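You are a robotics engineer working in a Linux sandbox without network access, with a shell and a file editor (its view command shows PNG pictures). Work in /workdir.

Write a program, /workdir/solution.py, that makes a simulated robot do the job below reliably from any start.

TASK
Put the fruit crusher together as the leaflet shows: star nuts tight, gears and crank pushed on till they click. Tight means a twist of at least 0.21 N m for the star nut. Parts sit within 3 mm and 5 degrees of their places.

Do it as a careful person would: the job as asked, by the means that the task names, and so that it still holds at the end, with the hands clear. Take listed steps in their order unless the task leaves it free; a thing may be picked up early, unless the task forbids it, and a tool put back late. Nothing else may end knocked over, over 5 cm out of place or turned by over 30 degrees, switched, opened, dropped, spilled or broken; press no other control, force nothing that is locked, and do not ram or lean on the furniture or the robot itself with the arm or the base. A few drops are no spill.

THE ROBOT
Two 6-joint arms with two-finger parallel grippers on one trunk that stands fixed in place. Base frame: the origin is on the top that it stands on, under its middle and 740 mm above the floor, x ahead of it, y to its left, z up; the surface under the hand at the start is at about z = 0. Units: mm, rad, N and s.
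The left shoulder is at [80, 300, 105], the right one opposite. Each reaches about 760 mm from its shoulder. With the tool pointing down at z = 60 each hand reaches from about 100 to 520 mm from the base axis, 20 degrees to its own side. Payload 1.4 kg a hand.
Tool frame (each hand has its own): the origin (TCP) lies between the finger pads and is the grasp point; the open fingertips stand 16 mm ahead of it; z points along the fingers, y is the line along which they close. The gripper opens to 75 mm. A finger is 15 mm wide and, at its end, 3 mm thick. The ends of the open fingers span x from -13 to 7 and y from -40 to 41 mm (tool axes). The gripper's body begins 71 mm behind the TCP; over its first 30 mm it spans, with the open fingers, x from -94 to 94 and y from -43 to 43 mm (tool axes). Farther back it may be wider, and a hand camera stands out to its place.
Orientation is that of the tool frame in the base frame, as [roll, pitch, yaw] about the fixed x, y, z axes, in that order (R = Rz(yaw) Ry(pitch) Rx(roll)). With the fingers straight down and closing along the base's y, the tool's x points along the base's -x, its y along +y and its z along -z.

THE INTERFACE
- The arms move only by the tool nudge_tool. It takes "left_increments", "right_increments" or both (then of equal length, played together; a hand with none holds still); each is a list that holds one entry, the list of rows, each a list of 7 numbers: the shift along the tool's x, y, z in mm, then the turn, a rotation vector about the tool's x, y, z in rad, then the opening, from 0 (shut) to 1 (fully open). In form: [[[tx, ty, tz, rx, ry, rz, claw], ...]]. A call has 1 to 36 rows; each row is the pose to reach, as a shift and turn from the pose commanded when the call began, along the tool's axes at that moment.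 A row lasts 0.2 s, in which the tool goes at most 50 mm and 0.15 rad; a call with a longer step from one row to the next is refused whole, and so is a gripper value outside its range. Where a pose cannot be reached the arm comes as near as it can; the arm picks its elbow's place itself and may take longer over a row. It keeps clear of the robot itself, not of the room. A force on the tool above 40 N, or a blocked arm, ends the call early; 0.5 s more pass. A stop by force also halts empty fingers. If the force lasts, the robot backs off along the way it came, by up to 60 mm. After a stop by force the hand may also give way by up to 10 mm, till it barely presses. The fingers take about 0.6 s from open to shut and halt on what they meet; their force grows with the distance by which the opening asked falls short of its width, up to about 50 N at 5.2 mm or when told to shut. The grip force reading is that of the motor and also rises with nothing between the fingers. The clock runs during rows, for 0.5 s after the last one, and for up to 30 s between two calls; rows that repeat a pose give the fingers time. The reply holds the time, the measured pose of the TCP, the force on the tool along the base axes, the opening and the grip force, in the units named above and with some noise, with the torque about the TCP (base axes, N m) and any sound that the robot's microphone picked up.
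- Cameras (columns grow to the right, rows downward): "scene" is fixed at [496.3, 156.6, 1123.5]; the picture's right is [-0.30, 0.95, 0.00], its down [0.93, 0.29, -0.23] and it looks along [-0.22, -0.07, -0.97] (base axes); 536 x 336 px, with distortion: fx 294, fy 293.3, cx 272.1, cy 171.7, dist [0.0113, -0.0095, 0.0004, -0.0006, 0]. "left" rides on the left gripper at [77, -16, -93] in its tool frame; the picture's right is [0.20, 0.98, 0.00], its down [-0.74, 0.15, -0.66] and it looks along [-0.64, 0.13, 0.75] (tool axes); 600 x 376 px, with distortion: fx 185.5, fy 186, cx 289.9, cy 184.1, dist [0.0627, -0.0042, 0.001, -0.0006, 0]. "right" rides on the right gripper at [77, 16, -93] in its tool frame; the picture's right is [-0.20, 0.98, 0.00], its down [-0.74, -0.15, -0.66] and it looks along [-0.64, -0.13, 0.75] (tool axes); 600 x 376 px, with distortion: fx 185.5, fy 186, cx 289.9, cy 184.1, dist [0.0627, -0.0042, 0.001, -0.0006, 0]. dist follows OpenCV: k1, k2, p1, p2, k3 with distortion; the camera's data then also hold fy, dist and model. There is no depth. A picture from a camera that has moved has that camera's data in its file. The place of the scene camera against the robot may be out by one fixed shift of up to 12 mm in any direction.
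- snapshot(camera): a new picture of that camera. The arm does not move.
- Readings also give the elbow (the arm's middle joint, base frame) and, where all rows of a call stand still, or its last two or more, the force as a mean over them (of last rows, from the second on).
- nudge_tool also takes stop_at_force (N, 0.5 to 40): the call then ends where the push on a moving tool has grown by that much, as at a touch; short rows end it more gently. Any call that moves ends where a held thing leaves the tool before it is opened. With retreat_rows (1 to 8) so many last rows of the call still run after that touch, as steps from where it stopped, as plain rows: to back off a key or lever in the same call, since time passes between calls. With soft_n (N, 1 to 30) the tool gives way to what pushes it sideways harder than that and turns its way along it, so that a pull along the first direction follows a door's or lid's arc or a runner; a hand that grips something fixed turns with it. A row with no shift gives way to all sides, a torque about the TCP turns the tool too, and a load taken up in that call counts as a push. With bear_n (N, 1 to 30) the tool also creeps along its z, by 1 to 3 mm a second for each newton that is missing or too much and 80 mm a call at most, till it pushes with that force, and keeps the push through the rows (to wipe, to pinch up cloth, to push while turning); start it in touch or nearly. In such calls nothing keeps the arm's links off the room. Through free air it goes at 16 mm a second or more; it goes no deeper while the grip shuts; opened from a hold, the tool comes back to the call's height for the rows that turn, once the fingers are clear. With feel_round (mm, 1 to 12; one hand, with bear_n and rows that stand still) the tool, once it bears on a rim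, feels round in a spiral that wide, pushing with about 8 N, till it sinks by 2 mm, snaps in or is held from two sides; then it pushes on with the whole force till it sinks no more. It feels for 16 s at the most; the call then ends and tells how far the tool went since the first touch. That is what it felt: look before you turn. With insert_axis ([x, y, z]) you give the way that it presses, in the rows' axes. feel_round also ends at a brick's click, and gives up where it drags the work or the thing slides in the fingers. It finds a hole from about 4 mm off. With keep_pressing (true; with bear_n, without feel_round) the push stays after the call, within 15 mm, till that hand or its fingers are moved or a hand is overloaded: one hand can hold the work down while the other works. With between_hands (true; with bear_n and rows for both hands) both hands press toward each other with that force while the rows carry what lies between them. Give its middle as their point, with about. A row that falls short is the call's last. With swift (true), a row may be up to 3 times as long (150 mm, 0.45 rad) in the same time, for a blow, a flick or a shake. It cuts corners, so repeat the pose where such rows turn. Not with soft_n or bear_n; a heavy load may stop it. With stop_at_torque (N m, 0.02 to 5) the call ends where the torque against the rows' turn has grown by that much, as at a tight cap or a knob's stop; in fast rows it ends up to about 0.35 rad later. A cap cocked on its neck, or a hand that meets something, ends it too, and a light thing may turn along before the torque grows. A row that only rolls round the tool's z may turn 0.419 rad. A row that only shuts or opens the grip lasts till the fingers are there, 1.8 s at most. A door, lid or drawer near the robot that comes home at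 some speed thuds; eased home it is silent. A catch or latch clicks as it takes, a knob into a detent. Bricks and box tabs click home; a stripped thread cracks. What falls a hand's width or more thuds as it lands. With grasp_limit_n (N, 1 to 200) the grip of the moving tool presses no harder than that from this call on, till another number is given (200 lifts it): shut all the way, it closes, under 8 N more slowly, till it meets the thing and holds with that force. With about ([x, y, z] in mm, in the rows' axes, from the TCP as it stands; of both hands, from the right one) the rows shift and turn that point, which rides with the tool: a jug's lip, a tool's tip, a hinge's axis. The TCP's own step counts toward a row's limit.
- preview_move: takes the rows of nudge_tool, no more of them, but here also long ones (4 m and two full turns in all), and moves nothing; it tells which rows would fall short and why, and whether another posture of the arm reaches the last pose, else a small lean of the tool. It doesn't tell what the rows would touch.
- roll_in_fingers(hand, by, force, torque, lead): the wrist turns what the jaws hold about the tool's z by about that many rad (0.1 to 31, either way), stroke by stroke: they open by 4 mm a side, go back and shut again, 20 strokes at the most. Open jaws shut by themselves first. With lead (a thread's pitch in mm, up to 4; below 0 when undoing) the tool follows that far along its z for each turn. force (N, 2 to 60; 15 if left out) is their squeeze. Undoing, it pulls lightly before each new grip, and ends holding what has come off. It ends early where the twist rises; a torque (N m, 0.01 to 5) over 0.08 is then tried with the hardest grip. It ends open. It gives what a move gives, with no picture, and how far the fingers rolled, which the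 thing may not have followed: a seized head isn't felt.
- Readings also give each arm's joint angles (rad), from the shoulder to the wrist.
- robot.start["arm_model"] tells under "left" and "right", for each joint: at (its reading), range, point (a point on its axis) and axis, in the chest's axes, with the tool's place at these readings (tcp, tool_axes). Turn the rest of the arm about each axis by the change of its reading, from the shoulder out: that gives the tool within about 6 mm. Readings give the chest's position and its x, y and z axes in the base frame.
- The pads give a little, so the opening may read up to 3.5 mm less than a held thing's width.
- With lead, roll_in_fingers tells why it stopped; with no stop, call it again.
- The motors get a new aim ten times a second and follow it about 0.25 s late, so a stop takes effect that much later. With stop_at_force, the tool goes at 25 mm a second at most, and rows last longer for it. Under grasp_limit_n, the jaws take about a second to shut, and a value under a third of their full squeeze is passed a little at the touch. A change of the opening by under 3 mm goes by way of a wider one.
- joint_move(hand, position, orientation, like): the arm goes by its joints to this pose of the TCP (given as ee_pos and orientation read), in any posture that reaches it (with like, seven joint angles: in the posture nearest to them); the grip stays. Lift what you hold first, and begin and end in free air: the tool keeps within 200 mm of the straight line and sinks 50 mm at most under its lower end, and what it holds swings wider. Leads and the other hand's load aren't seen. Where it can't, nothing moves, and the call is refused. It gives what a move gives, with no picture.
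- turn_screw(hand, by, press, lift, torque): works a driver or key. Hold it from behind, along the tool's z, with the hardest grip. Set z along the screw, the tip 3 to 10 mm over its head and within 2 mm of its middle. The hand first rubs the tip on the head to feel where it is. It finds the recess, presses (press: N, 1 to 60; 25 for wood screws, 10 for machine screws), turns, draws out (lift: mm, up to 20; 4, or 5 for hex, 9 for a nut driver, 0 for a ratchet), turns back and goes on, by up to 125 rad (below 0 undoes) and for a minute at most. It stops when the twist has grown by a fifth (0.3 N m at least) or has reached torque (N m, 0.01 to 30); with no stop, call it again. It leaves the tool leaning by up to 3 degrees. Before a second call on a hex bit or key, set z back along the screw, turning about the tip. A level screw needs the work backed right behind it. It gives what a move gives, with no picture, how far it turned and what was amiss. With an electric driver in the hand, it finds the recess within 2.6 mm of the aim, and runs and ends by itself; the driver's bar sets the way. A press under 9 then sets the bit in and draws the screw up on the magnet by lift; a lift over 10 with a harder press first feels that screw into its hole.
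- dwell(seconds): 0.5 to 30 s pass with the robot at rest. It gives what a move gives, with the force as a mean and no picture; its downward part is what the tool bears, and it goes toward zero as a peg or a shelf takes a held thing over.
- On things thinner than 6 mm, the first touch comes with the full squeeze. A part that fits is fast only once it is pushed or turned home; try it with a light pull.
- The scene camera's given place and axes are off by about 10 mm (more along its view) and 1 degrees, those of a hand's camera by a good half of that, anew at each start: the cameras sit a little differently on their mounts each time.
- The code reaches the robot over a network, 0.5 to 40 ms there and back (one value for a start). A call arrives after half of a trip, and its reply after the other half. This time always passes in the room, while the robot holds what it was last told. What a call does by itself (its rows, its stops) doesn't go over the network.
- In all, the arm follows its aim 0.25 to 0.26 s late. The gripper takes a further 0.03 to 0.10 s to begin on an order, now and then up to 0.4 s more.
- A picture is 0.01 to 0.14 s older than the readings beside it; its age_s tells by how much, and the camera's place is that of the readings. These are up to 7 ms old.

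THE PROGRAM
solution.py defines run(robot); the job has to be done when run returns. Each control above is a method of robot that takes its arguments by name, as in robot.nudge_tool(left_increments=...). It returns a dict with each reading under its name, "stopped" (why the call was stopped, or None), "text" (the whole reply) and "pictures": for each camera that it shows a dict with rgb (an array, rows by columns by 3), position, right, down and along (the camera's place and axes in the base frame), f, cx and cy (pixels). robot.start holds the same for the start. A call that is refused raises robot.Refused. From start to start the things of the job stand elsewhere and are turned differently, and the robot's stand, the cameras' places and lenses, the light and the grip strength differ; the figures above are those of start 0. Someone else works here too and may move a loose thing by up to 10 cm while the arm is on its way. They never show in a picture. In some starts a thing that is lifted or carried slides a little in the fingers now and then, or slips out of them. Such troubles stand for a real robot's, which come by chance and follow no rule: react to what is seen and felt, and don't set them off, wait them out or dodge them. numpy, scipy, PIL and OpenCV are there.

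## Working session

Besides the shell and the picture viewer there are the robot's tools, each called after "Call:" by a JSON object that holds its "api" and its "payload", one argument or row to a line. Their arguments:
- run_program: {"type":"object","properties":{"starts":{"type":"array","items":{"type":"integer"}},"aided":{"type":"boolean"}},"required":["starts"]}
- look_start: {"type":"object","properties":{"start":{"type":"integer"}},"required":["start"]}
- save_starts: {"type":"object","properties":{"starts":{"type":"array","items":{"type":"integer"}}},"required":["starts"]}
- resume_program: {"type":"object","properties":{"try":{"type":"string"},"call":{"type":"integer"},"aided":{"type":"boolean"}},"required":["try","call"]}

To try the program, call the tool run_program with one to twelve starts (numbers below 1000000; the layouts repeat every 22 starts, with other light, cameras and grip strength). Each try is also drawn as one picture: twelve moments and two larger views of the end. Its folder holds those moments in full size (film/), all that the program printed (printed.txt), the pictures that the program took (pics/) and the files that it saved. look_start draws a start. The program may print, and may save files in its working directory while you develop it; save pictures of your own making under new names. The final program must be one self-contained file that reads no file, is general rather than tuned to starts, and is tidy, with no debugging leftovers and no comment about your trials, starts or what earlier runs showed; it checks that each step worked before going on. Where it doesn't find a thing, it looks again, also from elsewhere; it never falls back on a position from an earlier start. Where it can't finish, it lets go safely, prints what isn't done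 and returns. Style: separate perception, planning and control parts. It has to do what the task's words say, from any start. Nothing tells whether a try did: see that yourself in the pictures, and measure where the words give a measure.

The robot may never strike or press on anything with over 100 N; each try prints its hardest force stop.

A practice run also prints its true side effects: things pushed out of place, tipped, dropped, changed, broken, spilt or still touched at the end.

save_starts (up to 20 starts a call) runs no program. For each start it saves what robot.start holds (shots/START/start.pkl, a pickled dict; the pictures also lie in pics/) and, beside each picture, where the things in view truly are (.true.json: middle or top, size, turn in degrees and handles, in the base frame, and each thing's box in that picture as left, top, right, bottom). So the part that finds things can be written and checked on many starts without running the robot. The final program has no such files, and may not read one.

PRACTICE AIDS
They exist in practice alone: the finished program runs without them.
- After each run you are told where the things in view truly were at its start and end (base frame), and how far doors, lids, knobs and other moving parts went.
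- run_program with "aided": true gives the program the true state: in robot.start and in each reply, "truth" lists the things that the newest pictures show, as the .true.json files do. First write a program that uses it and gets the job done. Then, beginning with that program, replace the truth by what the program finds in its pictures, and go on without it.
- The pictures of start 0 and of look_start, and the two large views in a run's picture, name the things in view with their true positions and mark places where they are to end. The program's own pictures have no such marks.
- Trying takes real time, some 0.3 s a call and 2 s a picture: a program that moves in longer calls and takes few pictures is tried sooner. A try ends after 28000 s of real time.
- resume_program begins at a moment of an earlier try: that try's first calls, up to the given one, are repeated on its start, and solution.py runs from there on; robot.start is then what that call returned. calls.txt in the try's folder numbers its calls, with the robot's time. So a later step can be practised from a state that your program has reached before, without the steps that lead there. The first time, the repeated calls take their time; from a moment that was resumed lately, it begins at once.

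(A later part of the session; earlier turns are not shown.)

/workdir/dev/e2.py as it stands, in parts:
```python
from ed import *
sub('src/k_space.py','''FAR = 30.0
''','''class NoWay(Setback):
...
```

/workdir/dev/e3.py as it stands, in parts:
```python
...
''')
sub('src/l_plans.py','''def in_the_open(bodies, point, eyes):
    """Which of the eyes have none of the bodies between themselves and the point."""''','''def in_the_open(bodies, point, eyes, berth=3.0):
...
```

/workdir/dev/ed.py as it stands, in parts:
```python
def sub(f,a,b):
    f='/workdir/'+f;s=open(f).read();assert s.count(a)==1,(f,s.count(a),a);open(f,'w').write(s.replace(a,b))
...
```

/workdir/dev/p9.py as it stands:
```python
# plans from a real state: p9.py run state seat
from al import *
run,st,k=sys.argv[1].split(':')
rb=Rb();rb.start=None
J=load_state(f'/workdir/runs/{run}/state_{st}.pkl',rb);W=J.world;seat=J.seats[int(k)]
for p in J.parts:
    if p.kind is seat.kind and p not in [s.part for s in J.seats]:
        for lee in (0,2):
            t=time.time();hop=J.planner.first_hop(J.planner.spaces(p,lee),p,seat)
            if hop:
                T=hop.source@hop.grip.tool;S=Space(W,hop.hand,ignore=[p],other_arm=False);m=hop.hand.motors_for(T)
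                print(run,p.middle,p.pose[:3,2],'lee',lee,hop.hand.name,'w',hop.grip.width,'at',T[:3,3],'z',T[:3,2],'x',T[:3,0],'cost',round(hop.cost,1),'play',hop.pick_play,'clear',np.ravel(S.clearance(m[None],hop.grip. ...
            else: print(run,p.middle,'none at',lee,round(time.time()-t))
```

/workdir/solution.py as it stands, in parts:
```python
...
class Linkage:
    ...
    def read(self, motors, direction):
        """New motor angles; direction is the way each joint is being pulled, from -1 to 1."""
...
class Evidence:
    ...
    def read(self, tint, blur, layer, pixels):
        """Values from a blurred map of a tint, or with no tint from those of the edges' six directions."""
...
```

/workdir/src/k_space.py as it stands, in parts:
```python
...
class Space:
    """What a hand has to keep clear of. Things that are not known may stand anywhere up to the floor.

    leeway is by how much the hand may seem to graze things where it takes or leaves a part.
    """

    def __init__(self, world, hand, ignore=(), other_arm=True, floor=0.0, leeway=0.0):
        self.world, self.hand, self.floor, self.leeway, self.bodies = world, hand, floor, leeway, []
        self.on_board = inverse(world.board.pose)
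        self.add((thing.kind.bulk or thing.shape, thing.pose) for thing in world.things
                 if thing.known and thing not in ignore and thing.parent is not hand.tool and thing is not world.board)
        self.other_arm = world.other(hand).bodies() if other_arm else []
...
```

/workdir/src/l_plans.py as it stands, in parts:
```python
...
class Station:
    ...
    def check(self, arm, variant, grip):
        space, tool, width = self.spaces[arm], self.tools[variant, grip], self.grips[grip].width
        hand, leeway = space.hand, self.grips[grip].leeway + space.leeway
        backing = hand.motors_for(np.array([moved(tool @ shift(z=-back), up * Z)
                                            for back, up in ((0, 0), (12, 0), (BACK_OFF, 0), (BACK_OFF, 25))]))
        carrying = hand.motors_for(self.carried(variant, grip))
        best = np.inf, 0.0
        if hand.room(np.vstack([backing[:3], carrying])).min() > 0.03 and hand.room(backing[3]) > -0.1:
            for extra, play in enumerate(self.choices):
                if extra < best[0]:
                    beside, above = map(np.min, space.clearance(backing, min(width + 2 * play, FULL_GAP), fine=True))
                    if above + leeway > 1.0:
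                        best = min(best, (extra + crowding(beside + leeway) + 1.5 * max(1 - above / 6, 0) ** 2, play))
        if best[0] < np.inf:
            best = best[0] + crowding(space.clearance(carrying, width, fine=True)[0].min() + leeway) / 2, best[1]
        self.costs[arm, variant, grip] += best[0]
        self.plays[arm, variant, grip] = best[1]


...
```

```bash
cd /workdir/dev; export OMP_NUM_THREADS=1 OPENBLAS_NUM_THREADS=1; python - <<'E'
from ed import *
sub('src/l_plans.py','''                    if above + leeway > 1.0:''','''                    if above + leeway + space.leeway > 1.0:''')
sub('src/k_space.py','''    leeway is by how much the hand may seem to graze things where it takes or leaves a part.''','''    leeway is by how much the hand may seem to graze things where it takes or leaves a part; the floor by twice that.''')
E
python p9.py 022_start18:7:8 2>&1 | cut -c1-300;  grep -v "held\|lies\|NUDGE" /tmp/mk_16.txt; python build.py xfull.py; python -c "
import ast;ast.parse(open('/workdir/solution.py').read())"; tail -3 ../solution.py
```

```text
022_start18 [511.5 511.1  13.3] [0.9 0.  0.4] lee 0 left w 29.6 at [512.  511.1  19.4] z [ 0.2  0.  -1. ] x [-1.  -0.  -0.2] cost 9.9 play 8.0 clear [30.   2.4] room 0.38 to [348.9 502.4  21.1] 6
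022_start18 [100.1 438.7  11.3] [-0.  0. -1.] lee 0 left w 29.6 at [101.8 442.1  18.1] z [-0.2 -0.4 -0.9] x [-0.4 -0.8  0.5] cost 16.5 play 8.0 clear [17.2  2.4] room 0.34 to [208.8 438.6  33.4] 5
The fruit crusher is put together.
clock 974 cpu 125 {'calls': 500, 'pics': 124}
def main(robot):
    Job.MOST_SETBACKS = 4; JOB[0] = Job(robot); JOB[0].run()
run = guarded(main)
```

Call:
{"api": "run_program", "payload": {
  "starts": [56,47,54,46,48,60,44,31,36,40,28,33],
  "aided": true
}}

```text
start 56: the program ran to its end; ended at 274 s after 124 calls; force stops 0; side effects: none; picture: runs/024_start56/film.png
truly, at the start (base frame, mm): pulp dish middle [250.0, -140.0, 30.0], turned 90.0 degrees; bearing middle [485.0, -236.0, 29.0], turned -3.0 degrees; bearing middle [494.0, -93.0, 29.0], turned -154.0 degrees; bearing middle [484.0, -308.0, 29.0], turned 105.0 degrees; bearing middle [135.0, 35.0, 17.0], turned 61.0 degrees; long-shafted roller middle [214.0, 209.0, 32.0], turned 0.0 degrees; short-shafted roller middle [299.0, 200.0, 32.0], turned 0.0 degrees; hopper middle [258.0, -324.0, 46.0], turned 103.0 degrees; white gear middle [461.0, 14.0, 22.0], turned -137.0 degrees; black gear middle [472.0, 281.0, 22.0], turned 71.0 degrees; crank middle [450.0, 139.0, 38.0], turned -53.0 degrees; star nut middle [229.0, 430.0, 24.0], turned -179.0 degrees; star nut middle [132.0, 170.0, 12.0], turned -108.0 degrees; crusher board middle [330.0, 20.0, 13.0], turned 90.0 degrees; crusher frame middle [290.0, 10.0, 70.0], turned 90.0 degrees; pink straining cloth middle [399.0, 729.0, 13.0], its own corners [[316.0, 848.0, 1.0], [301.0, 629.0, 2.0], [470.0, 603.0, 2.0], [475.0, 837.0, 1.0]], 37% lying open
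truly, at the end (base frame, mm): pulp dish middle [289.0, 11.0, 38.0], turned 90.0 degrees; bearing middle [485.0, -236.0, 29.0], turned -3.0 degrees; bearing middle [494.0, -93.0, 29.0], turned -154.0 degrees; bearing middle [484.0, -308.0, 29.0], turned 105.0 degrees; bearing middle [135.0, 35.0, 17.0], turned 61.0 degrees; long-shafted roller middle [214.0, 209.0, 32.0], turned 0.0 degrees; short-shafted roller middle [299.0, 199.0, 32.0], turned 0.0 degrees; hopper middle [258.0, -324.0, 46.0], turned 103.0 degrees; white gear middle [461.0, 14.0, 22.0], turned -137.0 degrees; black gear middle [472.0, 281.0, 22.0], turned 71.0 degrees; crank middle [450.0, 139.0, 38.0], turned -53.0 degrees; star nut middle [229.0, 430.0, 24.0], turned -179.0 degrees; star nut middle [132.0, 170.0, 12.0], turned -108.0 degrees; pink straining cloth middle [399.0, 729.0, 13.0], its own corners [[316.0, 848.0, 1.0], [301.0, 629.0, 2.0], [470.0, 603.0, 2.0], [475.0, 837.0, 1.0]], 37% lying open
survey 134s pics 20 cpu 50 unknown []
no room to nudge the pulp dish
no room to nudge the pulp dish
no room to nudge the pulp dish
no room to nudge the pulp dish
GAVE UP 0 pulp dish
Not done: pulp dish, bearing, bearing, bearing, bearing, white roller, black roller, hopper, star nut, star nut, white gear, black gear, crank
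clock 274 cpu 65 {'calls': 124, 'pics': 38}

start 47: the program ran to its end; ended at 1409 s after 648 calls; force stops 0; side effects: none; picture: runs/024_start47/film.png
truly, at the start (base frame, mm): pulp dish middle [250.0, -90.0, 30.0], turned 90.0 degrees; bearing middle [478.0, -103.0, 29.0], turned -9.0 degrees; bearing middle [481.0, -314.0, 29.0], turned -135.0 degrees; bearing middle [147.0, -28.0, 9.0], turned -105.0 degrees; bearing middle [471.0, 183.0, 29.0], turned 90.0 degrees; long-shafted roller middle [214.0, 259.0, 32.0], turned 0.0 degrees; short-shafted roller middle [299.0, 250.0, 32.0], turned 0.0 degrees; hopper middle [304.0, -298.0, 46.0], turned 174.0 degrees; white gear middle [460.0, 84.0, 22.0], turned -61.0 degrees; black gear middle [399.0, 320.0, 22.0], turned 33.0 degrees; crank middle [407.0, 172.0, 38.0], turned -18.0 degrees; star nut middle [371.0, 451.0, 24.0], turned -32.0 degrees; star nut middle [216.0, 576.0, 12.0], turned 108.0 degrees; crusher board middle [330.0, 70.0, 13.0], turned 90.0 degrees; crusher frame middle [290.0, 60.0, 70.0], turned 90.0 degrees
truly, at the end (base frame, mm): bearing middle [268.0, 116.0, 99.0], turned -90.0 degrees; bearing middle [311.0, 116.0, 99.0], turned 90.0 degrees; long-shafted roller middle [311.0, 78.0, 95.0], turned 0.0 degrees; short-shafted roller middle [267.0, 68.0, 95.0], turned 0.0 degrees; hopper middle [291.0, 60.0, 151.0], turned -90.0 degrees; white gear middle [311.0, 136.0, 95.0], turned -180.0 degrees; black gear middle [267.0, 136.0, 95.0], turned -180.0 degrees; crank middle [304.0, 182.0, 68.0], turned -180.0 degrees; star nut middle [195.0, 60.0, 131.0], turned 65.0 degrees; star nut middle [385.0, 60.0, 131.0], turned 69.0 degrees; crusher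 frame middle [290.0, 60.0, 70.0], turned 90.0 degrees; crusher board middle [330.0, 70.0, 13.0], turned 90.0 degrees
survey 141s pics 22 cpu 52 unknown []
the left arm was stopped on its way
The fruit crusher is put together.
clock 1409 cpu 253 {'calls': 648, 'pics': 158}

start 54: the program ran to its end; ended at 1340 s after 638 calls; force stops 0; side effects: none; picture: runs/024_start54/film.png
truly, at the start (base frame, mm): pulp dish middle [199.0, -206.0, 30.0], turned -86.0 degrees; bearing middle [490.0, -413.0, 29.0], turned 11.0 degrees; bearing middle [282.0, -438.0, 29.0], turned -86.0 degrees; bearing middle [404.0, -436.0, 29.0], turned 164.0 degrees; bearing middle [515.0, -342.0, 17.0], turned 130.0 degrees; long-shafted roller middle [214.0, 159.0, 32.0], turned 0.0 degrees; short-shafted roller middle [299.0, 150.0, 32.0], turned 0.0 degrees; hopper middle [280.0, -340.0, 46.0], turned 90.0 degrees; white gear middle [502.0, 141.0, 20.0], turned 173.0 degrees; black gear middle [462.0, -4.0, 22.0], turned 117.0 degrees; crank middle [192.0, 303.0, 38.0], turned 140.0 degrees; star nut middle [314.0, 369.0, 24.0], turned -95.0 degrees; star nut middle [249.0, 412.0, 12.0], turned 102.0 degrees; crusher frame middle [290.0, -40.0, 70.0], turned 90.0 degrees; crusher board middle [330.0, -30.0, 13.0], turned 90.0 degrees; pink straining cloth middle [399.0, 679.0, 13.0], its own corners [[316.0, 798.0, 1.0], [301.0, 579.0, 2.0], [470.0, 553.0, 2.0], [475.0, 787.0, 1.0]], 37% lying open
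truly, at the end (base frame, mm): pulp dish middle [291.0, -43.0, 38.0], turned -90.0 degrees; bearing middle [268.0, -98.0, 99.0], turned -90.0 degrees; bearing middle [311.0, -98.0, 99.0], turned 90.0 degrees; short-shafted roller middle [267.0, -33.0, 95.0], turned 0.0 degrees; hopper middle [289.0, -43.0, 151.0], turned 90.0 degrees; white gear middle [313.0, 34.0, 95.0], turned -1.0 degrees; black gear middle [267.0, 34.0, 95.0], turned 0.0 degrees; crank middle [313.0, 80.0, 67.0], turned -2.0 degrees; star nut middle [195.0, -41.0, 131.0], turned 65.0 degrees; star nut middle [385.0, -42.0, 131.0], turned -80.0 degrees; pink straining cloth middle [399.0, 679.0, 13.0], its own corners [[316.0, 798.0, 1.0], [301.0, 579.0, 2.0], [470.0, 553.0, 2.0], [475.0, 787.0, 1.0]], 37% lying open; crusher frame middle [290.0, -42.0, 70.0], turned 90.0 degrees
survey 157s pics 24 cpu 57 unknown []
The fruit crusher is put together.
clock 1340 cpu 182 {'calls': 638, 'pics': 132}

start 46: the program ran to its end; ended at 1591 s after 742 calls; force stops 0; side effects: none; picture: runs/024_start46/film.png
truly, at the start (base frame, mm): pulp dish middle [250.0, -40.0, 30.0], turned 90.0 degrees; bearing middle [525.0, 55.0, 9.0], turned -83.0 degrees; bearing middle [468.0, -293.0, 29.0], turned 92.0 degrees; bearing middle [469.0, -133.0, 29.0], turned 162.0 degrees; bearing middle [149.0, 2.0, 17.0], turned 162.0 degrees; long-shafted roller middle [214.0, 309.0, 32.0], turned 0.0 degrees; short-shafted roller middle [299.0, 300.0, 32.0], turned 0.0 degrees; hopper middle [264.0, -275.0, 46.0], turned -121.0 degrees; white gear middle [375.0, -48.0, 22.0], turned 53.0 degrees; black gear middle [501.0, 210.0, 20.0], turned -117.0 degrees; crank middle [467.0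, 448.0, 43.0], turned 152.0 degrees; star nut middle [357.0, 468.0, 24.0], turned 48.0 degrees; star nut middle [132.0, 511.0, 12.0], turned 166.0 degrees; crusher board middle [330.0, 120.0, 13.0], turned 90.0 degrees; crusher frame middle [290.0, 110.0, 70.0], turned 90.0 degrees
truly, at the end (base frame, mm): bearing middle [311.0, 166.0, 99.0], turned 90.0 degrees; bearing middle [267.0, 166.0, 99.0], turned -90.0 degrees; long-shafted roller middle [311.0, 128.0, 95.0], turned 0.0 degrees; short-shafted roller middle [267.0, 118.0, 95.0], turned 0.0 degrees; hopper middle [290.0, 110.0, 151.0], turned -90.0 degrees; white gear middle [311.0, 186.0, 95.0], turned -180.0 degrees; black gear middle [267.0, 186.0, 95.0], turned 0.0 degrees; crank middle [310.0, 232.0, 67.0], turned -176.0 degrees; star nut middle [195.0, 110.0, 131.0], turned 123.0 degrees; star nut middle [385.0, 110.0, 131.0], turned 71.0 degrees; crusher frame middle [290.0, 110.0, 70.0], turned 90.0 degrees; crusher board middle [330.0, 120.0, 13.0], turned 90.0 degrees
survey 163s pics 22 cpu 75 unknown []
the bearing lies 3 mm and 25 degrees from where it did
the bearing lies 1 mm and 16 degrees from where it did
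the left hand does not get round the bearing
the white roller does not sit right
The fruit crusher is put together.
clock 1591 cpu 349 {'calls': 742, 'pics': 170}

start 48: the program ran to its end; ended at 1483 s after 662 calls; force stops 0; side effects: none; picture: runs/024_start48/film.png
truly, at the start (base frame, mm): pulp dish middle [250.0, -190.0, 30.0], turned 90.0 degrees; bearing middle [375.0, -239.0, 29.0], turned -13.0 degrees; bearing middle [513.0, -183.0, 17.0], turned 0.0 degrees; bearing middle [454.0, -82.0, 29.0], turned 179.0 degrees; bearing middle [136.0, -13.0, 17.0], turned 113.0 degrees; long-shafted roller middle [214.0, 159.0, 32.0], turned 0.0 degrees; short-shafted roller middle [299.0, 150.0, 32.0], turned 0.0 degrees; hopper middle [347.0, -436.0, 46.0], turned -154.0 degrees; white gear middle [502.0, 95.0, 19.0], turned -42.0 degrees; black gear middle [356.0, 350.0, 22.0], turned -59.0 degrees; crank middle [473.0, 310.0, 38.0], turned 140.0 degrees; star nut middle [379.0, 121.0, 24.0], turned 69.0 degrees; star nut middle [363.0, 279.0, 24.0], turned 49.0 degrees; crusher frame middle [290.0, -40.0, 70.0], turned 90.0 degrees; crusher board middle [330.0, -30.0, 13.0], turned 90.0 degrees; pink straining cloth middle [399.0, 679.0, 13.0], its own corners [[316.0, 798.0, 1.0], [301.0, 579.0, 2.0], [470.0, 553.0, 2.0], [475.0, 787.0, 1.0]], 37% lying open
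truly, at the end (base frame, mm): pulp dish middle [290.0, -39.0, 38.0], turned 88.0 degrees; bearing middle [268.0, 16.0, 99.0], turned -90.0 degrees; bearing middle [312.0, 16.0, 99.0], turned 89.0 degrees; long-shafted roller middle [312.0, -22.0, 95.0], turned 179.0 degrees; short-shafted roller middle [267.0, -32.0, 95.0], turned 180.0 degrees; hopper middle [289.0, -39.0, 151.0], turned -90.0 degrees; white gear middle [313.0, 36.0, 95.0], turned -1.0 degrees; black gear middle [268.0, 36.0, 95.0], turned 0.0 degrees; crank middle [326.0, 82.0, 70.0], turned -1.0 degrees; star nut middle [385.0, -40.0, 131.0], turned -125.0 degrees; star nut middle [195.0, -40.0, 131.0], turned 74.0 degrees; pink straining cloth middle [399.0, 679.0, 13.0], its own corners [[316.0, 798.0, 1.0], [301.0, 579.0, 2.0], [470.0, 553.0, 2.0], [475.0, 787.0, 1.0]], 37% lying open; crusher frame middle [290.0, -40.0, 70.0], turned 90.0 degrees
survey 140s pics 19 cpu 67 unknown []
the black gear is not where it was
The fruit crusher is put together.
clock 1483 cpu 299 {'calls': 662, 'pics': 153}

start 60: the program ran to its end; ended at 1415 s after 660 calls; force stops 0; side effects: none; picture: runs/024_start60/film.png
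truly, at the start (base frame, mm): pulp dish middle [290.0, -220.0, 30.0], turned 150.0 degrees; bearing middle [519.0, -207.0, 17.0], turned -61.0 degrees; bearing middle [442.0, -107.0, 29.0], turned 45.0 degrees; bearing middle [519.0, -77.0, 9.0], turned -61.0 degrees; bearing middle [479.0, -375.0, 29.0], turned -120.0 degrees; long-shafted roller middle [214.0, 159.0, 32.0], turned 0.0 degrees; short-shafted roller middle [299.0, 150.0, 32.0], turned 0.0 degrees; hopper middle [328.0, -435.0, 46.0], turned -82.0 degrees; white gear middle [359.0, 359.0, 22.0], turned 159.0 degrees; black gear middle [509.0, 233.0, 17.0], turned 37.0 degrees; crank middle [290.0, 321.0, 38.0], turned 73.0 degrees; star nut middle [477.0, 59.0, 24.0], turned 44.0 degrees; star nut middle [375.0, 208.0, 24.0], turned 135.0 degrees; crusher frame middle [290.0, -40.0, 70.0], turned 90.0 degrees; crusher board middle [330.0, -30.0, 13.0], turned 90.0 degrees; pink straining cloth middle [399.0, 679.0, 13.0], its own corners [[316.0, 798.0, 1.0], [301.0, 579.0, 2.0], [470.0, 553.0, 2.0], [475.0, 787.0, 1.0]], 37% lying open
truly, at the end (base frame, mm): bearing middle [268.0, 15.0, 99.0], turned -90.0 degrees; bearing middle [312.0, 15.0, 99.0], turned -90.0 degrees; long-shafted roller middle [313.0, -23.0, 95.0], turned 0.0 degrees; short-shafted roller middle [268.0, -32.0, 95.0], turned 179.0 degrees; hopper middle [289.0, -40.0, 151.0], turned 90.0 degrees; white gear middle [313.0, 35.0, 95.0], turned 180.0 degrees; black gear middle [269.0, 35.0, 95.0], turned 179.0 degrees; crank middle [325.0, 81.0, 69.0], turned 0.0 degrees; star nut middle [195.0, -40.0, 131.0], turned 10.0 degrees; star nut middle [385.0, -41.0, 131.0], turned -56.0 degrees; pink straining cloth middle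 [399.0, 679.0, 13.0], its own corners [[316.0, 798.0, 1.0], [301.0, 579.0, 2.0], [470.0, 553.0, 2.0], [475.0, 787.0, 1.0]], 37% lying open; crusher frame middle [290.0, -40.0, 70.0], turned 90.0 degrees
survey 130s pics 20 cpu 52 unknown []
the right hand does not get round the bearing
the bearing lies 7 mm and 1 degrees from where it did
the right hand does not get round the bearing
the right hand does not get round the bearing
The fruit crusher is put together.
clock 1415 cpu 270 {'calls': 660, 'pics': 145}

start 44: the program ran to its end; ended at 1155 s after 494 calls; force stops 0; side effects: none; picture: runs/024_start44/film.png
truly, at the start (base frame, mm): pulp dish middle [250.0, -140.0, 30.0], turned 90.0 degrees; bearing middle [347.0, -113.0, 29.0], turned -69.0 degrees; bearing middle [429.0, -25.0, 29.0], turned 135.0 degrees; bearing middle [450.0, -72.0, 29.0], turned -53.0 degrees; bearing middle [434.0, 63.0, 29.0], turned 134.0 degrees; long-shafted roller middle [214.0, 209.0, 32.0], turned 0.0 degrees; short-shafted roller middle [299.0, 199.0, 32.0], turned 0.0 degrees; hopper middle [249.0, -334.0, 46.0], turned -36.0 degrees; white gear middle [502.0, 171.0, 19.0], turned -136.0 degrees; black gear middle [336.0, 445.0, 22.0], turned -80.0 degrees; crank middle [459.0, 420.0, 38.0], turned -35.0 degrees; star nut middle [211.0, 461.0, 12.0], turned 122.0 degrees; star nut middle [437.0, 123.0, 24.0], turned 35.0 degrees; crusher board middle [330.0, 20.0, 13.0], turned 90.0 degrees; crusher frame middle [290.0, 10.0, 70.0], turned 90.0 degrees; pink straining cloth middle [399.0, 729.0, 13.0], its own corners [[316.0, 848.0, 1.0], [301.0, 629.0, 2.0], [470.0, 603.0, 2.0], [475.0, 837.0, 1.0]], 37% lying open
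truly, at the end (base frame, mm): bearing middle [312.0, 66.0, 99.0], turned -90.0 degrees; bearing middle [268.0, 66.0, 99.0], turned -90.0 degrees; long-shafted roller middle [311.0, 28.0, 95.0], turned 0.0 degrees; short-shafted roller middle [268.0, 18.0, 95.0], turned 0.0 degrees; hopper middle [289.0, 9.0, 151.0], turned 90.0 degrees; white gear middle [311.0, 86.0, 95.0], turned 0.0 degrees; black gear middle [268.0, 86.0, 95.0], turned 0.0 degrees; crank middle [311.0, 132.0, 67.0], turned -176.0 degrees; star nut middle [385.0, 10.0, 131.0], turned -88.0 degrees; star nut middle [195.0, 10.0, 131.0], turned 145.0 degrees; pink straining cloth middle [399.0, 729.0, 13.0], its own corners [[316.0, 848.0, 1.0], [301.0, 629.0, 2.0], [470.0, 603.0, 2.0], [475.0, 837.0, 1.0]], 37% lying open
survey 84s pics 18 cpu 51 unknown []
The fruit crusher is put together.
clock 1155 cpu 186 {'calls': 494, 'pics': 119}

start 31: the program ran to its end; ended at 1121 s after 510 calls; force stops 0; side effects: none; picture: runs/024_start31/film.png
truly, at the start (base frame, mm): pulp dish middle [250.0, -90.0, 30.0], turned 90.0 degrees; bearing middle [374.0, -104.0, 29.0], turned 164.0 degrees; bearing middle [461.0, 123.0, 29.0], turned 17.0 degrees; bearing middle [513.0, 100.0, 17.0], turned -23.0 degrees; bearing middle [461.0, -36.0, 29.0], turned -10.0 degrees; long-shafted roller middle [214.0, 259.0, 32.0], turned 0.0 degrees; short-shafted roller middle [299.0, 250.0, 32.0], turned 0.0 degrees; hopper middle [409.0, -343.0, 46.0], turned 53.0 degrees; white gear middle [488.0, 332.0, 22.0], turned -49.0 degrees; black gear middle [515.0, 215.0, 16.0], turned 91.0 degrees; crank middle [383.0, 204.0, 38.0], turned 140.0 degrees; star nut middle [300.0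, 365.0, 24.0], turned 106.0 degrees; star nut middle [223.0, 463.0, 24.0], turned -178.0 degrees; crusher board middle [330.0, 70.0, 13.0], turned 90.0 degrees; crusher frame middle [290.0, 60.0, 70.0], turned 90.0 degrees
truly, at the end (base frame, mm): bearing middle [312.0, 116.0, 99.0], turned 90.0 degrees; bearing middle [268.0, 116.0, 99.0], turned 90.0 degrees; long-shafted roller middle [312.0, 78.0, 95.0], turned 0.0 degrees; short-shafted roller middle [268.0, 68.0, 95.0], turned 0.0 degrees; hopper middle [290.0, 61.0, 151.0], turned 90.0 degrees; white gear middle [311.0, 136.0, 95.0], turned 0.0 degrees; black gear middle [268.0, 136.0, 95.0], turned 180.0 degrees; crank middle [304.0, 182.0, 68.0], turned -179.0 degrees; star nut middle [385.0, 60.0, 131.0], turned 71.0 degrees; star nut middle [195.0, 60.0, 131.0], turned -32.0 degrees; crusher frame middle [290.0, 60.0, 70.0], turned 90.0 degrees; crusher board middle [330.0, 70.0, 13.0], turned 90.0 degrees
survey 183s pics 23 cpu 78 unknown []
The fruit crusher is put together.
clock 1121 cpu 158 {'calls': 510, 'pics': 126}

start 36: the program ran to its end; ended at 258 s after 109 calls; force stops 0; side effects: none; picture: runs/024_start36/film.png
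truly, at the start (base frame, mm): pulp dish middle [250.0, -40.0, 30.0], turned 90.0 degrees; bearing middle [511.0, -18.0, 17.0], turned 92.0 degrees; bearing middle [382.0, -27.0, 29.0], turned 52.0 degrees; bearing middle [142.0, 7.0, 9.0], turned -130.0 degrees; bearing middle [488.0, -277.0, 29.0], turned -54.0 degrees; long-shafted roller middle [214.0, 309.0, 32.0], turned 0.0 degrees; short-shafted roller middle [299.0, 300.0, 32.0], turned 0.0 degrees; hopper middle [348.0, -281.0, 46.0], turned -172.0 degrees; white gear middle [369.0, 435.0, 22.0], turned 1.0 degrees; black gear middle [484.0, 157.0, 22.0], turned -24.0 degrees; crank middle [121.0, 478.0, 11.0], turned -112.0 degrees; star nut middle [360.0, 315.0, 24.0], turned -129.0 degrees; star nut middle [438.0, 392.0, 24.0], turned -104.0 degrees; crusher board middle [330.0, 120.0, 13.0], turned 90.0 degrees; crusher frame middle [290.0, 110.0, 70.0], turned 90.0 degrees
truly, at the end (base frame, mm): pulp dish middle [289.0, 112.0, 38.0], turned 91.0 degrees; bearing middle [511.0, -18.0, 17.0], turned 92.0 degrees; bearing middle [382.0, -27.0, 29.0], turned 52.0 degrees; bearing middle [142.0, 7.0, 9.0], turned -130.0 degrees; bearing middle [488.0, -277.0, 29.0], turned -54.0 degrees; long-shafted roller middle [214.0, 309.0, 32.0], turned 0.0 degrees; short-shafted roller middle [299.0, 300.0, 32.0], turned 0.0 degrees; hopper middle [348.0, -281.0, 46.0], turned -172.0 degrees; white gear middle [369.0, 435.0, 22.0], turned 1.0 degrees; black gear middle [484.0, 157.0, 22.0], turned -24.0 degrees; crank middle [121.0, 478.0, 11.0], turned -112.0 degrees; star nut middle [360.0, 315.0, 24.0], turned -129.0 degrees; star nut middle [438.0, 392.0, 24.0], turned -104.0 degrees; crusher frame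 middle [290.0, 110.0, 70.0], turned 90.0 degrees; crusher board middle [330.0, 120.0, 13.0], turned 90.0 degrees
survey 152s pics 22 cpu 59 unknown []
no room to nudge the pulp dish
no room to nudge the pulp dish
no room to nudge the pulp dish
no room to nudge the pulp dish
GAVE UP 0 pulp dish
Not done: pulp dish, bearing, bearing, bearing, bearing, white roller, black roller, hopper, star nut, star nut, white gear, black gear, crank
clock 258 cpu 75 {'calls': 109, 'pics': 36}

start 40: the program ran to its end; ended at 1414 s after 684 calls; force stops 0; side effects: none; picture: runs/024_start40/film.png
truly, at the start (base frame, mm): pulp dish middle [250.0, -40.0, 30.0], turned 90.0 degrees; bearing middle [520.0, -111.0, 17.0], turned 96.0 degrees; bearing middle [513.0, -57.0, 17.0], turned -102.0 degrees; bearing middle [479.0, -138.0, 29.0], turned 36.0 degrees; bearing middle [418.0, -151.0, 29.0], turned -137.0 degrees; long-shafted roller middle [214.0, 309.0, 32.0], turned 0.0 degrees; short-shafted roller middle [299.0, 300.0, 32.0], turned 0.0 degrees; hopper middle [262.0, -238.0, 46.0], turned -45.0 degrees; white gear middle [445.0, 196.0, 22.0], turned -168.0 degrees; black gear middle [462.0, 51.0, 22.0], turned -23.0 degrees; crank middle [479.0, 357.0, 38.0], turned 110.0 degrees; star nut middle [507.0, 514.0, 14.0], turned 24.0 degrees; star nut middle [98.0, 441.0, 12.0], turned 49.0 degrees; crusher board middle [330.0, 120.0, 13.0], turned 90.0 degrees; crusher frame middle [290.0, 110.0, 70.0], turned 90.0 degrees
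truly, at the end (base frame, mm): pulp dish middle [290.0, 111.0, 38.0], turned 91.0 degrees; bearing middle [268.0, 166.0, 99.0], turned -90.0 degrees; bearing middle [312.0, 166.0, 99.0], turned -90.0 degrees; long-shafted roller middle [312.0, 128.0, 95.0], turned 1.0 degrees; short-shafted roller middle [267.0, 119.0, 95.0], turned 180.0 degrees; hopper middle [291.0, 111.0, 151.0], turned -90.0 degrees; white gear middle [311.0, 186.0, 95.0], turned 1.0 degrees; black gear middle [267.0, 186.0, 95.0], turned 180.0 degrees; crank middle [310.0, 232.0, 67.0], turned -173.0 degrees; star nut middle [195.0, 110.0, 131.0], turned 3.0 degrees; star nut middle [385.0, 110.0, 131.0], turned 131.0 degrees; crusher frame middle [290.0, 110.0, 70.0], turned 90.0 degrees; crusher board middle [330.0, 120.0, 13.0], turned 90.0 degrees
survey 153s pics 23 cpu 59 unknown []
the left hand does not get round the bearing
the right arm was stopped on its way
The fruit crusher is put together.
clock 1414 cpu 251 {'calls': 684, 'pics': 155}

start 28: the program ran to its end; ended at 1255 s after 565 calls; force stops 0; side effects: none; picture: runs/024_start28/film.png
truly, at the start (base frame, mm): pulp dish middle [250.0, -40.0, 30.0], turned 90.0 degrees; bearing middle [460.0, -165.0, 29.0], turned -142.0 degrees; bearing middle [349.0, 4.0, 29.0], turned 62.0 degrees; bearing middle [524.0, -46.0, 9.0], turned 134.0 degrees; bearing middle [468.0, -243.0, 29.0], turned 32.0 degrees; long-shafted roller middle [214.0, 309.0, 32.0], turned 0.0 degrees; short-shafted roller middle [299.0, 300.0, 32.0], turned 0.0 degrees; hopper middle [309.0, -216.0, 46.0], turned 2.0 degrees; white gear middle [376.0, 310.0, 22.0], turned 115.0 degrees; black gear middle [143.0,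 432.0, 16.0], turned -36.0 degrees; crank middle [446.0, 304.0, 38.0], turned -83.0 degrees; star nut middle [466.0, 522.0, 24.0], turned -78.0 degrees; star nut middle [353.0, 572.0, 15.0], turned 21.0 degrees; crusher board middle [330.0, 120.0, 13.0], turned 90.0 degrees; crusher frame middle [290.0, 110.0, 70.0], turned 90.0 degrees
truly, at the end (base frame, mm): bearing middle [268.0, 166.0, 99.0], turned -90.0 degrees; bearing middle [312.0, 166.0, 99.0], turned 90.0 degrees; long-shafted roller middle [312.0, 128.0, 95.0], turned 0.0 degrees; short-shafted roller middle [267.0, 118.0, 95.0], turned 0.0 degrees; hopper middle [291.0, 111.0, 151.0], turned 90.0 degrees; white gear middle [312.0, 186.0, 95.0], turned -180.0 degrees; black gear middle [267.0, 186.0, 95.0], turned -180.0 degrees; crank middle [314.0, 232.0, 67.0], turned 0.0 degrees; star nut middle [195.0, 110.0, 131.0], turned -36.0 degrees; star nut middle [385.0, 110.0, 131.0], turned -114.0 degrees; crusher frame middle [290.0, 110.0, 70.0], turned 90.0 degrees; crusher board middle [330.0, 120.0, 13.0], turned 90.0 degrees
survey 117s pics 19 cpu 51 unknown []
The fruit crusher is put together.
clock 1255 cpu 220 {'calls': 565, 'pics': 136}

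start 33: the program ran to its end; ended at 1582 s after 736 calls; force stops 0; side effects: none; picture: runs/024_start33/film.png
truly, at the start (base frame, mm): pulp dish middle [250.0, -40.0, 30.0], turned 90.0 degrees; bearing middle [413.0, -198.0, 29.0], turned 90.0 degrees; bearing middle [528.0, 32.0, 13.0], turned 86.0 degrees; bearing middle [346.0, -25.0, 29.0], turned -139.0 degrees; bearing middle [463.0, -251.0, 29.0], turned 32.0 degrees; long-shafted roller middle [214.0, 309.0, 32.0], turned 0.0 degrees; short-shafted roller middle [299.0, 300.0, 32.0], turned 0.0 degrees; hopper middle [294.0, -256.0, 46.0], turned -179.0 degrees; white gear middle [501.0, 232.0, 20.0], turned 155.0 degrees; black gear middle [138.0, 462.0, 10.0], turned 69.0 degrees; crank middle [419.0, 392.0, 38.0], turned -178.0 degrees; star nut middle [512.0, 355.0, 12.0], turned 157.0 degrees; star nut middle [200.0, 549.0, 24.0], turned -157.0 degrees; crusher board middle [330.0, 120.0, 13.0], turned 90.0 degrees; crusher frame middle [290.0, 110.0, 70.0], turned 90.0 degrees
truly, at the end (base frame, mm): pulp dish middle [291.0, 109.0, 38.0], turned 92.0 degrees; bearing middle [312.0, 165.0, 99.0], turned -90.0 degrees; bearing middle [268.0, 165.0, 99.0], turned 90.0 degrees; long-shafted roller middle [312.0, 127.0, 95.0], turned 0.0 degrees; short-shafted roller middle [268.0, 118.0, 95.0], turned 180.0 degrees; hopper middle [290.0, 109.0, 151.0], turned -90.0 degrees; white gear middle [312.0, 185.0, 95.0], turned 179.0 degrees; black gear middle [268.0, 185.0, 95.0], turned 180.0 degrees; crank middle [315.0, 231.0, 67.0], turned 0.0 degrees; star nut middle [385.0, 110.0, 131.0], turned 127.0 degrees; star nut middle [195.0, 110.0, 131.0], turned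 -98.0 degrees; crusher frame middle [290.0, 110.0, 70.0], turned 90.0 degrees; crusher board middle [330.0, 120.0, 13.0], turned 90.0 degrees
survey 176s pics 27 cpu 72 unknown []
the left hand does not get round the crank
The fruit crusher is put together.
clock 1582 cpu 277 {'calls': 736, 'pics': 169}
```

```bash
cd /workdir/dev; export OMP_NUM_THREADS=1 OPENBLAS_NUM_THREADS=1; cp -r ../src ../keep/src_024; sed -n 260,384p ../src/l_plans.py; for s in 56 36; do grep "measure\|NUDGE\|nudge \|SETB" ../runs/024_start$s/log.txt | tr -s ' ' | cut -c1-200 | head -8; done
```

```text
        for out in (0, seat.travel):
            motors = hand.motors_for(world.frame.pose @ seat.local @ moved(tools, out * Z))
            fits &= hand.room(motors) > 0.04
            if fits.any():
                fits[fits] = space.clearance(motors[fits], NUT_WIDTH + 2 * STROKE_PLAY, fine=True)[0] > 2
        for first in np.flatnonzero(fits):
            angle = (np.argmin(np.r_[np.roll(fits, -first)[:25], False]) - 1) * 5 * DEG
            strokes.append(Stroke(hand, tools[first], angle, angle * (1 + depth / 30 - lean / 100)))
    best = max(strokes, key=lambda stroke: stroke.worth, default=None)
    if not best or best.angle < 10 * DEG:
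        raise Setback("no room to turn the star nut")
    return best


def best_nudge(world, dish, way, travel):
    """The hand that best pushes the dish so far along one of its axes with shut fingertips, from inside.

    Returns it with the tool's pose at which they touch the wall, in the dish's axes.
    """
    tips = np.vstack([apply(placed, finger.skin(1.6)) for finger, placed in world.hands[0].fingers(np.eye(4), SHUT)])
    tips, tools, options = tips[tips[:, 2] > 16 - NUDGE_DEPTH], [], []
    for lean, yaw, pitch in itertools.product(range(0, 26, 5), range(0, 360, 15), (0, 10, 20)):
        rotation = turn(np.cross(way, Z) * lean * DEG) @ rot_z(yaw * DEG) @ rot_y(PI - pitch * DEG)
        points = apply(rotation, tips)
        touching = points[points @ way > (points @ way).max() - 0.3].mean(0) * (1, 1, 0) + points[:, 2].min() * Z
        if rotation[:3, 0] @ way > -0.1:
            tools.append(moved(rotation, way * DISH_INSIDE + (DISH.shape.high[2] - NUDGE_DEPTH) * Z - touching))
    stops = [share * NUDGE_RISE * Z - NUDGE_START * way for share in (1, 0.3, 0)] + [travel * way]
    for hand in world.hands:
        space = Space(world, hand, ignore=[dish], other_arm=False)
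        for tool in tools:
            motors = hand.motors_for(dish.pose @ np.array([moved(tool, stop) for stop in stops]))
            cost = awkwardness(hand, motors[1:]).max() + sweep(hand.motors, motors[0]) / 2000 + 3 * (1 + tool[2, 2])
            if cost < np.inf and hand.room(motors[0]) > -0.1:
                options.append((cost + crowding(space.clearance(motors, SHUT, fine=True)[0].min() - 1), hand, tool))
    cost, hand, tool = min(options, key=lambda option: option[0], default=(np.inf, None, None))
    if cost == np.inf:
        raise Setback("no room to nudge the pulp dish")
    return hand, tool


def framing(x, y):
    """How far inside a hand's picture, and how far beside its shut fingers, the ray x, y, 1 lies."""
    return np.min([1.35 - np.abs(x), 0.9 - np.abs(y), 0.7 * (np.abs(x) - y - 0.1)], axis=0)


def viewpoints(hand, points, distances, count=12000):
    """Joint angles, chosen by chance, at which the hand's camera has one of the points beside its fingers.

    Returns them with the camera's poses and what it costs to go there, the cheapest first.
    """
    rng = np.random.default_rng(2)
    points = points[rng.integers(len(points), size=count)]
    postures = rng.uniform([-0.5, 0, 0, 0.9, 0.4, -2], [0.5, 0, 0, 3.5, 2.75, 2], (count, 6))
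    postures[:, 0] -= hand.side * np.arctan2(*(points - arm_foot(hand.side))[:, 1::-1].T)
    cameras = hand.tool_at(postures) @ hand.camera.local
    rays = rng.uniform([-0.75, -0.9, 1], [0.75, 0.9, 1], (10 * count, 3))
    rays = unit(rays[framing(*rays.T[:2]) > 0.22][:count])
    cameras[:, :3, 3] = points - np.einsum("nij,nj->ni", cameras[:, :3, :3], rays) * rng.uniform(*distances, (count, 1))
    motors = hand.motors_for(cameras @ inverse(hand.camera.local))
    costs = np.nan_to_num(awkwardness(hand, motors) + sweep(hand.motors, motors) / 500, nan=np.inf, posinf=np.inf)
    order = np.argsort(costs)[:np.isfinite(costs).sum()]
    return motors[order], cameras[order], costs[order]


def in_the_open(bodies, point, eyes, berth=3.0):
    """Which of the eyes have none of the bodies between themselves and the point, nor within the berth of that line."""
    sees = np.ones(len(eyes), bool)
    for shape, placed in bodies:
        back = inverse(placed)
        margin = min(berth, shape.outside_by(apply(back, point[None]))[0] - 0.5)
        sees[sees] = ~shape.hides(apply(back, point), apply(back, eyes[sees]), margin)
    return sees


def cheapest_free(space, motors, costs):
    """The number of the cheapest posture that is well clear of everything, or None."""
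    order = np.argsort(costs)[:min(np.isfinite(costs).sum(), 600)]
    for first in range(0, len(order), 30):
        some = order[first:first + 30]
        some = some[space.free(motors[some], space.hand.gap if space.hand.held else SHUT, space.hand.held) > 22]
        if len(some):
            return some[0]
    return None


def view_for(space, thing, point, distances, taste):
    """Joint angles from which the hand's camera sees a point of a thing, or None.

    taste gives a cost for directions from the point to the camera.
    """
    motors, cameras, costs = viewpoints(space.hand, point[None], distances)
    rays = cameras[:, :3, 3] - point
    costs += np.linalg.norm(rays, axis=1) / 60 + taste(unit(rays))
    costs[(rays[:, 2] < 0) | ~in_the_open(space.world.bodies(but=thing) + space.other_arm, point, point + rays)] = np.inf
    best = cheapest_free(space, motors, costs)
    return None if best is None else motors[best]


def view_quality(cameras, point, blinds=()):
    """How well a camera at each of these poses shows a point that lies low, from 0 to 1."""
    rays = cameras[:, :3, 3] - point
    x, y, z = -np.einsum("nji,nj->in", cameras[:, :3, :3], rays)
    x, y, distance = x / np.maximum(z, 1), y / np.maximum(z, 1), np.linalg.norm(rays, axis=1)
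    quality = np.prod(np.clip([5 * framing(x, y), 4 * rays[:, 2] / distance - 1.9, (420 - distance) / 260], 0, 1), axis=0)
    quality[quality > 0] *= in_the_open(blinds, point, cameras[quality > 0, :3, 3])
    return quality


def most_telling_view(world, points, wishes, earlier):
    """The hand and its joint angles that show most of what the earlier camera poses have not; or None."""
    options = []
    for hand in world.hands:
        motors, cameras, costs = (values[:1500] for values in viewpoints(hand, points, (150, 300)))
        cameras, gains = np.vstack([cameras, *(camera[None] for camera in earlier)]), 0.0
        for point, wish in zip(points, wishes):
            blinds = [(shape, placed) for shape, placed in world.bodies() if norm(placed[:3, 3] - point) < 2.5 * shape.radius]
            new, old = np.split(view_quality(cameras, point, blinds), [len(motors)])
            new_rays, old_rays = np.split(unit(cameras[:, :3, 3] - point), [len(motors)])
            sameness = 0.6 + 0.4 * np.exp(12 * (new_rays @ old_rays[old > 0].T - 1))
            gains += wish * new * np.prod(1 - np.minimum(1.6 * old[old > 0], 0.95) * sameness, axis=1)
        costs = (costs + sweep(world.other(hand).motors, PARKED) / 150) / 6 - np.log(gains + 1e-9)
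        best = cheapest_free(Space(world, hand, other_arm=False, floor=world.unseen_height), motors, costs)
        options += [] if best is None else [(costs[best], hand, motors[best])]
    return min(options, key=lambda option: option[0])[1:] if options else None
 201.4 measure at [1.8 1.3 6.9] [ 0.3 -0.3 0.3] (array([ 2., 1., 26.]), 90.0, 0) [([290.0, 10.0], 90.0)]
 201.4 NUDGE left [-1. -0. -0.] z [ 0. 0. -1.] x [-1. -0. -0.] cpu58
 223.8 nudge at [0.3 1.3 6.8] [ 0.3 -0.3 0.3] (array([ 2., 1., 26.]), 90.0, 0) [([290.0, 10.0], 90.0)]
 235.0 measure at [-0.9 1.4 6.8] [ 0.4 -0.1 0.2] (array([-1., 1., 26.]), 90.0, 0) [([290.0, 10.0], 90.0)]
 235.0 !! SETBACK no room to nudge the pulp dish advance:3333 > advance:3147 > run:2892 > g:3312 > nudge:2866 > best_nudge:3323 > best_nudge:2214 Setback no room to nudge the pulp dish
 245.9 measure at [-1. 1.5 6.7] [0.4 0. 0.2] (array([-1., 1., 26.]), 90.0, 0) [([290.0, 10.0], 90.0)]
 245.9 !! SETBACK no room to nudge the pulp dish advance:3333 > advance:3147 > run:2892 > g:3312 > nudge:2866 > best_nudge:3323 > best_nudge:2214 Setback no room to nudge the pulp dish
 257.2 measure at [-1. 1.6 6.7] [0.3 0.1 0.2] (array([-1., 1., 26.]), 90.0, 0) [([290.0, 10.0], 90.0)]
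 217.4 measure at [-1.4 2.1 6.9] [-0.1 -0.3 0.7] (array([-1., 2., 26.]), 91.0, 0) [([290.0, 110.0], 90.0)]
 217.4 !! SETBACK no room to nudge the pulp dish advance:3333 > advance:3147 > run:2892 > g:3312 > nudge:2866 > best_nudge:3323 > best_nudge:2214 Setback no room to nudge the pulp dish
 229.7 measure at [-1.4 2.1 6.8] [-0.1 -0.3 0.7] (array([-1., 2., 26.]), 91.0, 0) [([290.0, 110.0], 90.0)]
 229.7 !! SETBACK no room to nudge the pulp dish advance:3333 > advance:3147 > run:2892 > g:3312 > nudge:2866 > best_nudge:3323 > best_nudge:2214 Setback no room to nudge the pulp dish
 240.7 measure at [-1.4 2.2 6.8] [-0.1 -0.3 0.7] (array([-1., 2., 26.]), 91.0, 0) [([290.0, 110.0], 90.0)]
 240.7 !! SETBACK no room to nudge the pulp dish advance:3333 > advance:3147 > run:2892 > g:3312 > nudge:2866 > best_nudge:3323 > best_nudge:2214 Setback no room to nudge the pulp dish
 251.7 measure at [-1.4 2.2 6.8] [-0.1 -0.2 0.7] (array([-1., 2., 26.]), 91.0, 0) [([290.0, 110.0], 90.0)]
 251.7 !! SETBACK no room to nudge the pulp dish advance:3333 > advance:3147 > run:2892 > g:3312 > nudge:2866 > best_nudge:3323 > best_nudge:2214 Setback no room to nudge the pulp dish
```

```bash
cd /workdir/dev; export OMP_NUM_THREADS=1 OPENBLAS_NUM_THREADS=1; for s in 47 54 46 48 60 44 31 40 28 33; do echo "-- $s"; grep "measure\|NUDGE" ../runs/024_start$s/log.txt | tr -s ' ' | cut -c1-170; grep "SETB" ../runs/024_start$s/log.txt | tr -s ' ' | cut -c1-150; done
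```

```text
-- 47
 209.9 measure at [-1.6 -0.5 6.8] [ 0. -0.4 1.1] (array([-1., -1., 26.]), 91.0, 0) [([290.0, 60.0], 90.0)]
 209.9 NUDGE left [ 1. 0. -0.] z [ 0.2 -0.3 -0.9] x [ 0.1 0.9 -0.3] cpu62
 241.1 measure at [ 0.3 -0.4 6.7] [ 0.2 -0.5 1.2] (array([ 1., 0., 26.]), 91.0, 0) [([290.0, 60.0], 90.0)]
 449.0 #202 nudge_tool: stopped in row 19 (left hand): the held thing left the tool; the commanded pose is now the measured one stopped in row 19 (left hand): the held th
 449.0 !! SETBACK the left arm was stopped on its way advance:3333 > advance:3156 > set_down:2632 > carry:2619 > go:2497 > travel:2405 > glide:2395 Se
-- 54
 216.9 measure at [ 0.9 -0.8 6.9] [ 0.1 0.2 -0.2] (array([ 1., -1., 26.]), -90.0, 0) [([290.0, -40.0], 90.0)]
-- 46
 230.9 measure at [-0.6 -0.2 6.8] [-0.2 -0.1 -0. ] (array([ 0., 0., 26.]), 90.0, 0) [([290.0, 110.0], 90.0)]
 478.8 !! SETBACK the bearing lies 3 mm and 25 degrees from where it did advance:3333 > advance:3155 > run:2758 > carry:2621 > check_steady:2579 Setba
 547.3 !! SETBACK the bearing lies 1 mm and 16 degrees from where it did advance:3333 > advance:3155 > run:2758 > carry:2621 > check_steady:2579 Setba
 597.9 !! SETBACK the left hand does not get round the bearing advance:3333 > advance:3153 > take:3329 > take:2602 > reach:2596 Setback the left hand 
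 832.1 !! SETBACK the white roller does not sit right advance:3333 > advance:3149 > verify:2997 Setback the white roller does not sit right
-- 48
 211.7 measure at [-1.4 -2. 6.6] [-0.1 -0.2 -0.9] (array([-1., -2., 26.]), 89.0, 0) [([290.0, -40.0], 90.0)]
 211.7 NUDGE right [ 0. 1. -0.] z [ 0.2 0.3 -1. ] x [-1. 0.1 -0.2] cpu78
 243.3 measure at [-1.5 1.1 6.3] [-0. -0.3 -1.6] (array([-1., 1., 26.]), 88.0, 0) [([290.0, -40.0], 90.0)]
 243.3 NUDGE left [ 1. -0. 0.] z [ 0.2 -0.3 -0.9] x [ 0.1 0.9 -0.3] cpu80
 280.8 measure at [0.3 1.3 6.3] [-0.1 -0.2 -1.5] (array([ 1., 1., 26.]), 89.0, 0) [([290.0, -40.0], 90.0)]
1323.6 !! SETBACK the black gear is not where it was advance:3333 > advance:3153 > take:3329 > take:2602 > reach:2586 > watch:2573 Missing the black g
-- 60
 193.9 measure at [0.2 0.5 6.8] [0. 0.3 0. ] (array([ 0., 0., 26.]), -90.0, 0) [([290.0, -40.0], 90.0)]
 275.4 !! SETBACK the right hand does not get round the bearing advance:3333 > advance:3153 > take:3329 > take:2602 > reach:2596 Setback the right han
 446.0 !! SETBACK the bearing lies 7 mm and 1 degrees from where it did advance:3333 > advance:3153 > take:3329 > take:2602 > reach:2588 > check_stead
 470.1 !! SETBACK the right hand does not get round the bearing advance:3333 > advance:3153 > take:3329 > take:2602 > reach:2596 Setback the right han
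 492.7 !! SETBACK the right hand does not get round the bearing advance:3333 > advance:3153 > take:3329 > take:2602 > reach:2596 Setback the right han
-- 44
 172.0 measure at [0.6 0.3 6.8] [ 0.2 -0.1 0.3] (array([ 1., 0., 26.]), 90.0, 0) [([290.0, 10.0], 90.0)]
-- 31
 248.8 measure at [-1. -0.4 6.8] [0.2 0.4 0.7] (array([-1., -1., 26.]), 91.0, 0) [([290.0, 60.0], 90.0)]
-- 40
 223.8 measure at [-2.5 0.8 6.7] [-0.2 0.1 0.9] (array([-2., 1., 26.]), 91.0, 0) [([290.0, 110.0], 90.0)]
 223.8 NUDGE left [1. 0. 0.] z [ 0.2 -0.3 -0.9] x [ 0. 0.9 -0.3] cpu69
 257.7 measure at [-1.2 1. 6.4] [-0.3 0.1 0.8] (array([-1., 1., 26.]), 91.0, 0) [([290.0, 110.0], 90.0)]
 257.7 NUDGE right [1. 0. 0.] z [ 0.2 0.4 -0.9] x [ 0.1 -0.9 -0.3] cpu71
 296.9 measure at [-1.2 0.8 6.1] [-0.2 0.1 0.8] (array([-1., 1., 26.]), 91.0, 0) [([290.0, 110.0], 90.0)]
 507.1 #235 nudge_tool: stopped in row 8 (right hand): the held thing left the tool; the commanded pose is now the measured one stopped in row 8 (right hand): the held th
1236.6 #588 nudge_tool: stopped in row 24 (left hand): the held thing left the tool; the commanded pose is now the measured one stopped in row 24 (left hand): the held th
 418.6 !! SETBACK the left hand does not get round the bearing advance:3333 > advance:3153 > take:3329 > take:2602 > reach:2596 Setback the left hand 
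 507.1 !! SETBACK the right arm was stopped on its way advance:3333 > advance:3155 > run:2758 > carry:2619 > go:2497 > travel:2405 > glide:2395 Setbac
-- 28
 180.8 measure at [ 0.7 -0.6 6.9] [-0.1 -0.1 1.2] (array([ 1., -1., 26.]), 91.0, 0) [([290.0, 110.0], 90.0)]
-- 33
 244.7 measure at [2.1 2.6 7. ] [ 0. -0.2 0.7] (array([ 2., 2., 26.]), 91.0, 0) [([290.0, 110.0], 90.0)]
 244.7 NUDGE left [ 0. -1. -0.] z [ 0.2 -0.2 -1. ] x [-0.9 -0.3 -0.1] cpu80
 277.8 measure at [ 2.3 -0.5 6.8] [ 0. -0.5 1.2] (array([ 2., -1., 26.]), 92.0, 0) [([290.0, 110.0], 90.0)]
 277.8 NUDGE left [-1. -0. 0.] z [-0. 0. -1.] x [-1. -0. 0.] cpu82
 319.3 measure at [-2.5 -1.1 6.7] [-0. -0.8 1.4] (array([-2., -1., 26.]), 92.0, 0) [([290.0, 110.0], 90.0)]
 319.3 NUDGE right [ 1. 0. -0.] z [ 0.2 0.4 -0.9] x [ 0.1 -0.9 -0.3] cpu84
 359.6 measure at [ 0.8 -0.3 6.7] [-0. -0.8 1.7] (array([ 1., -1., 26.]), 92.0, 0) [([290.0, 110.0], 90.0)]
1492.0 !! SETBACK the left hand does not get round the crank advance:3333 > advance:3153 > take:3329 > take:2602 > reach:2596 Setback the left hand do
```

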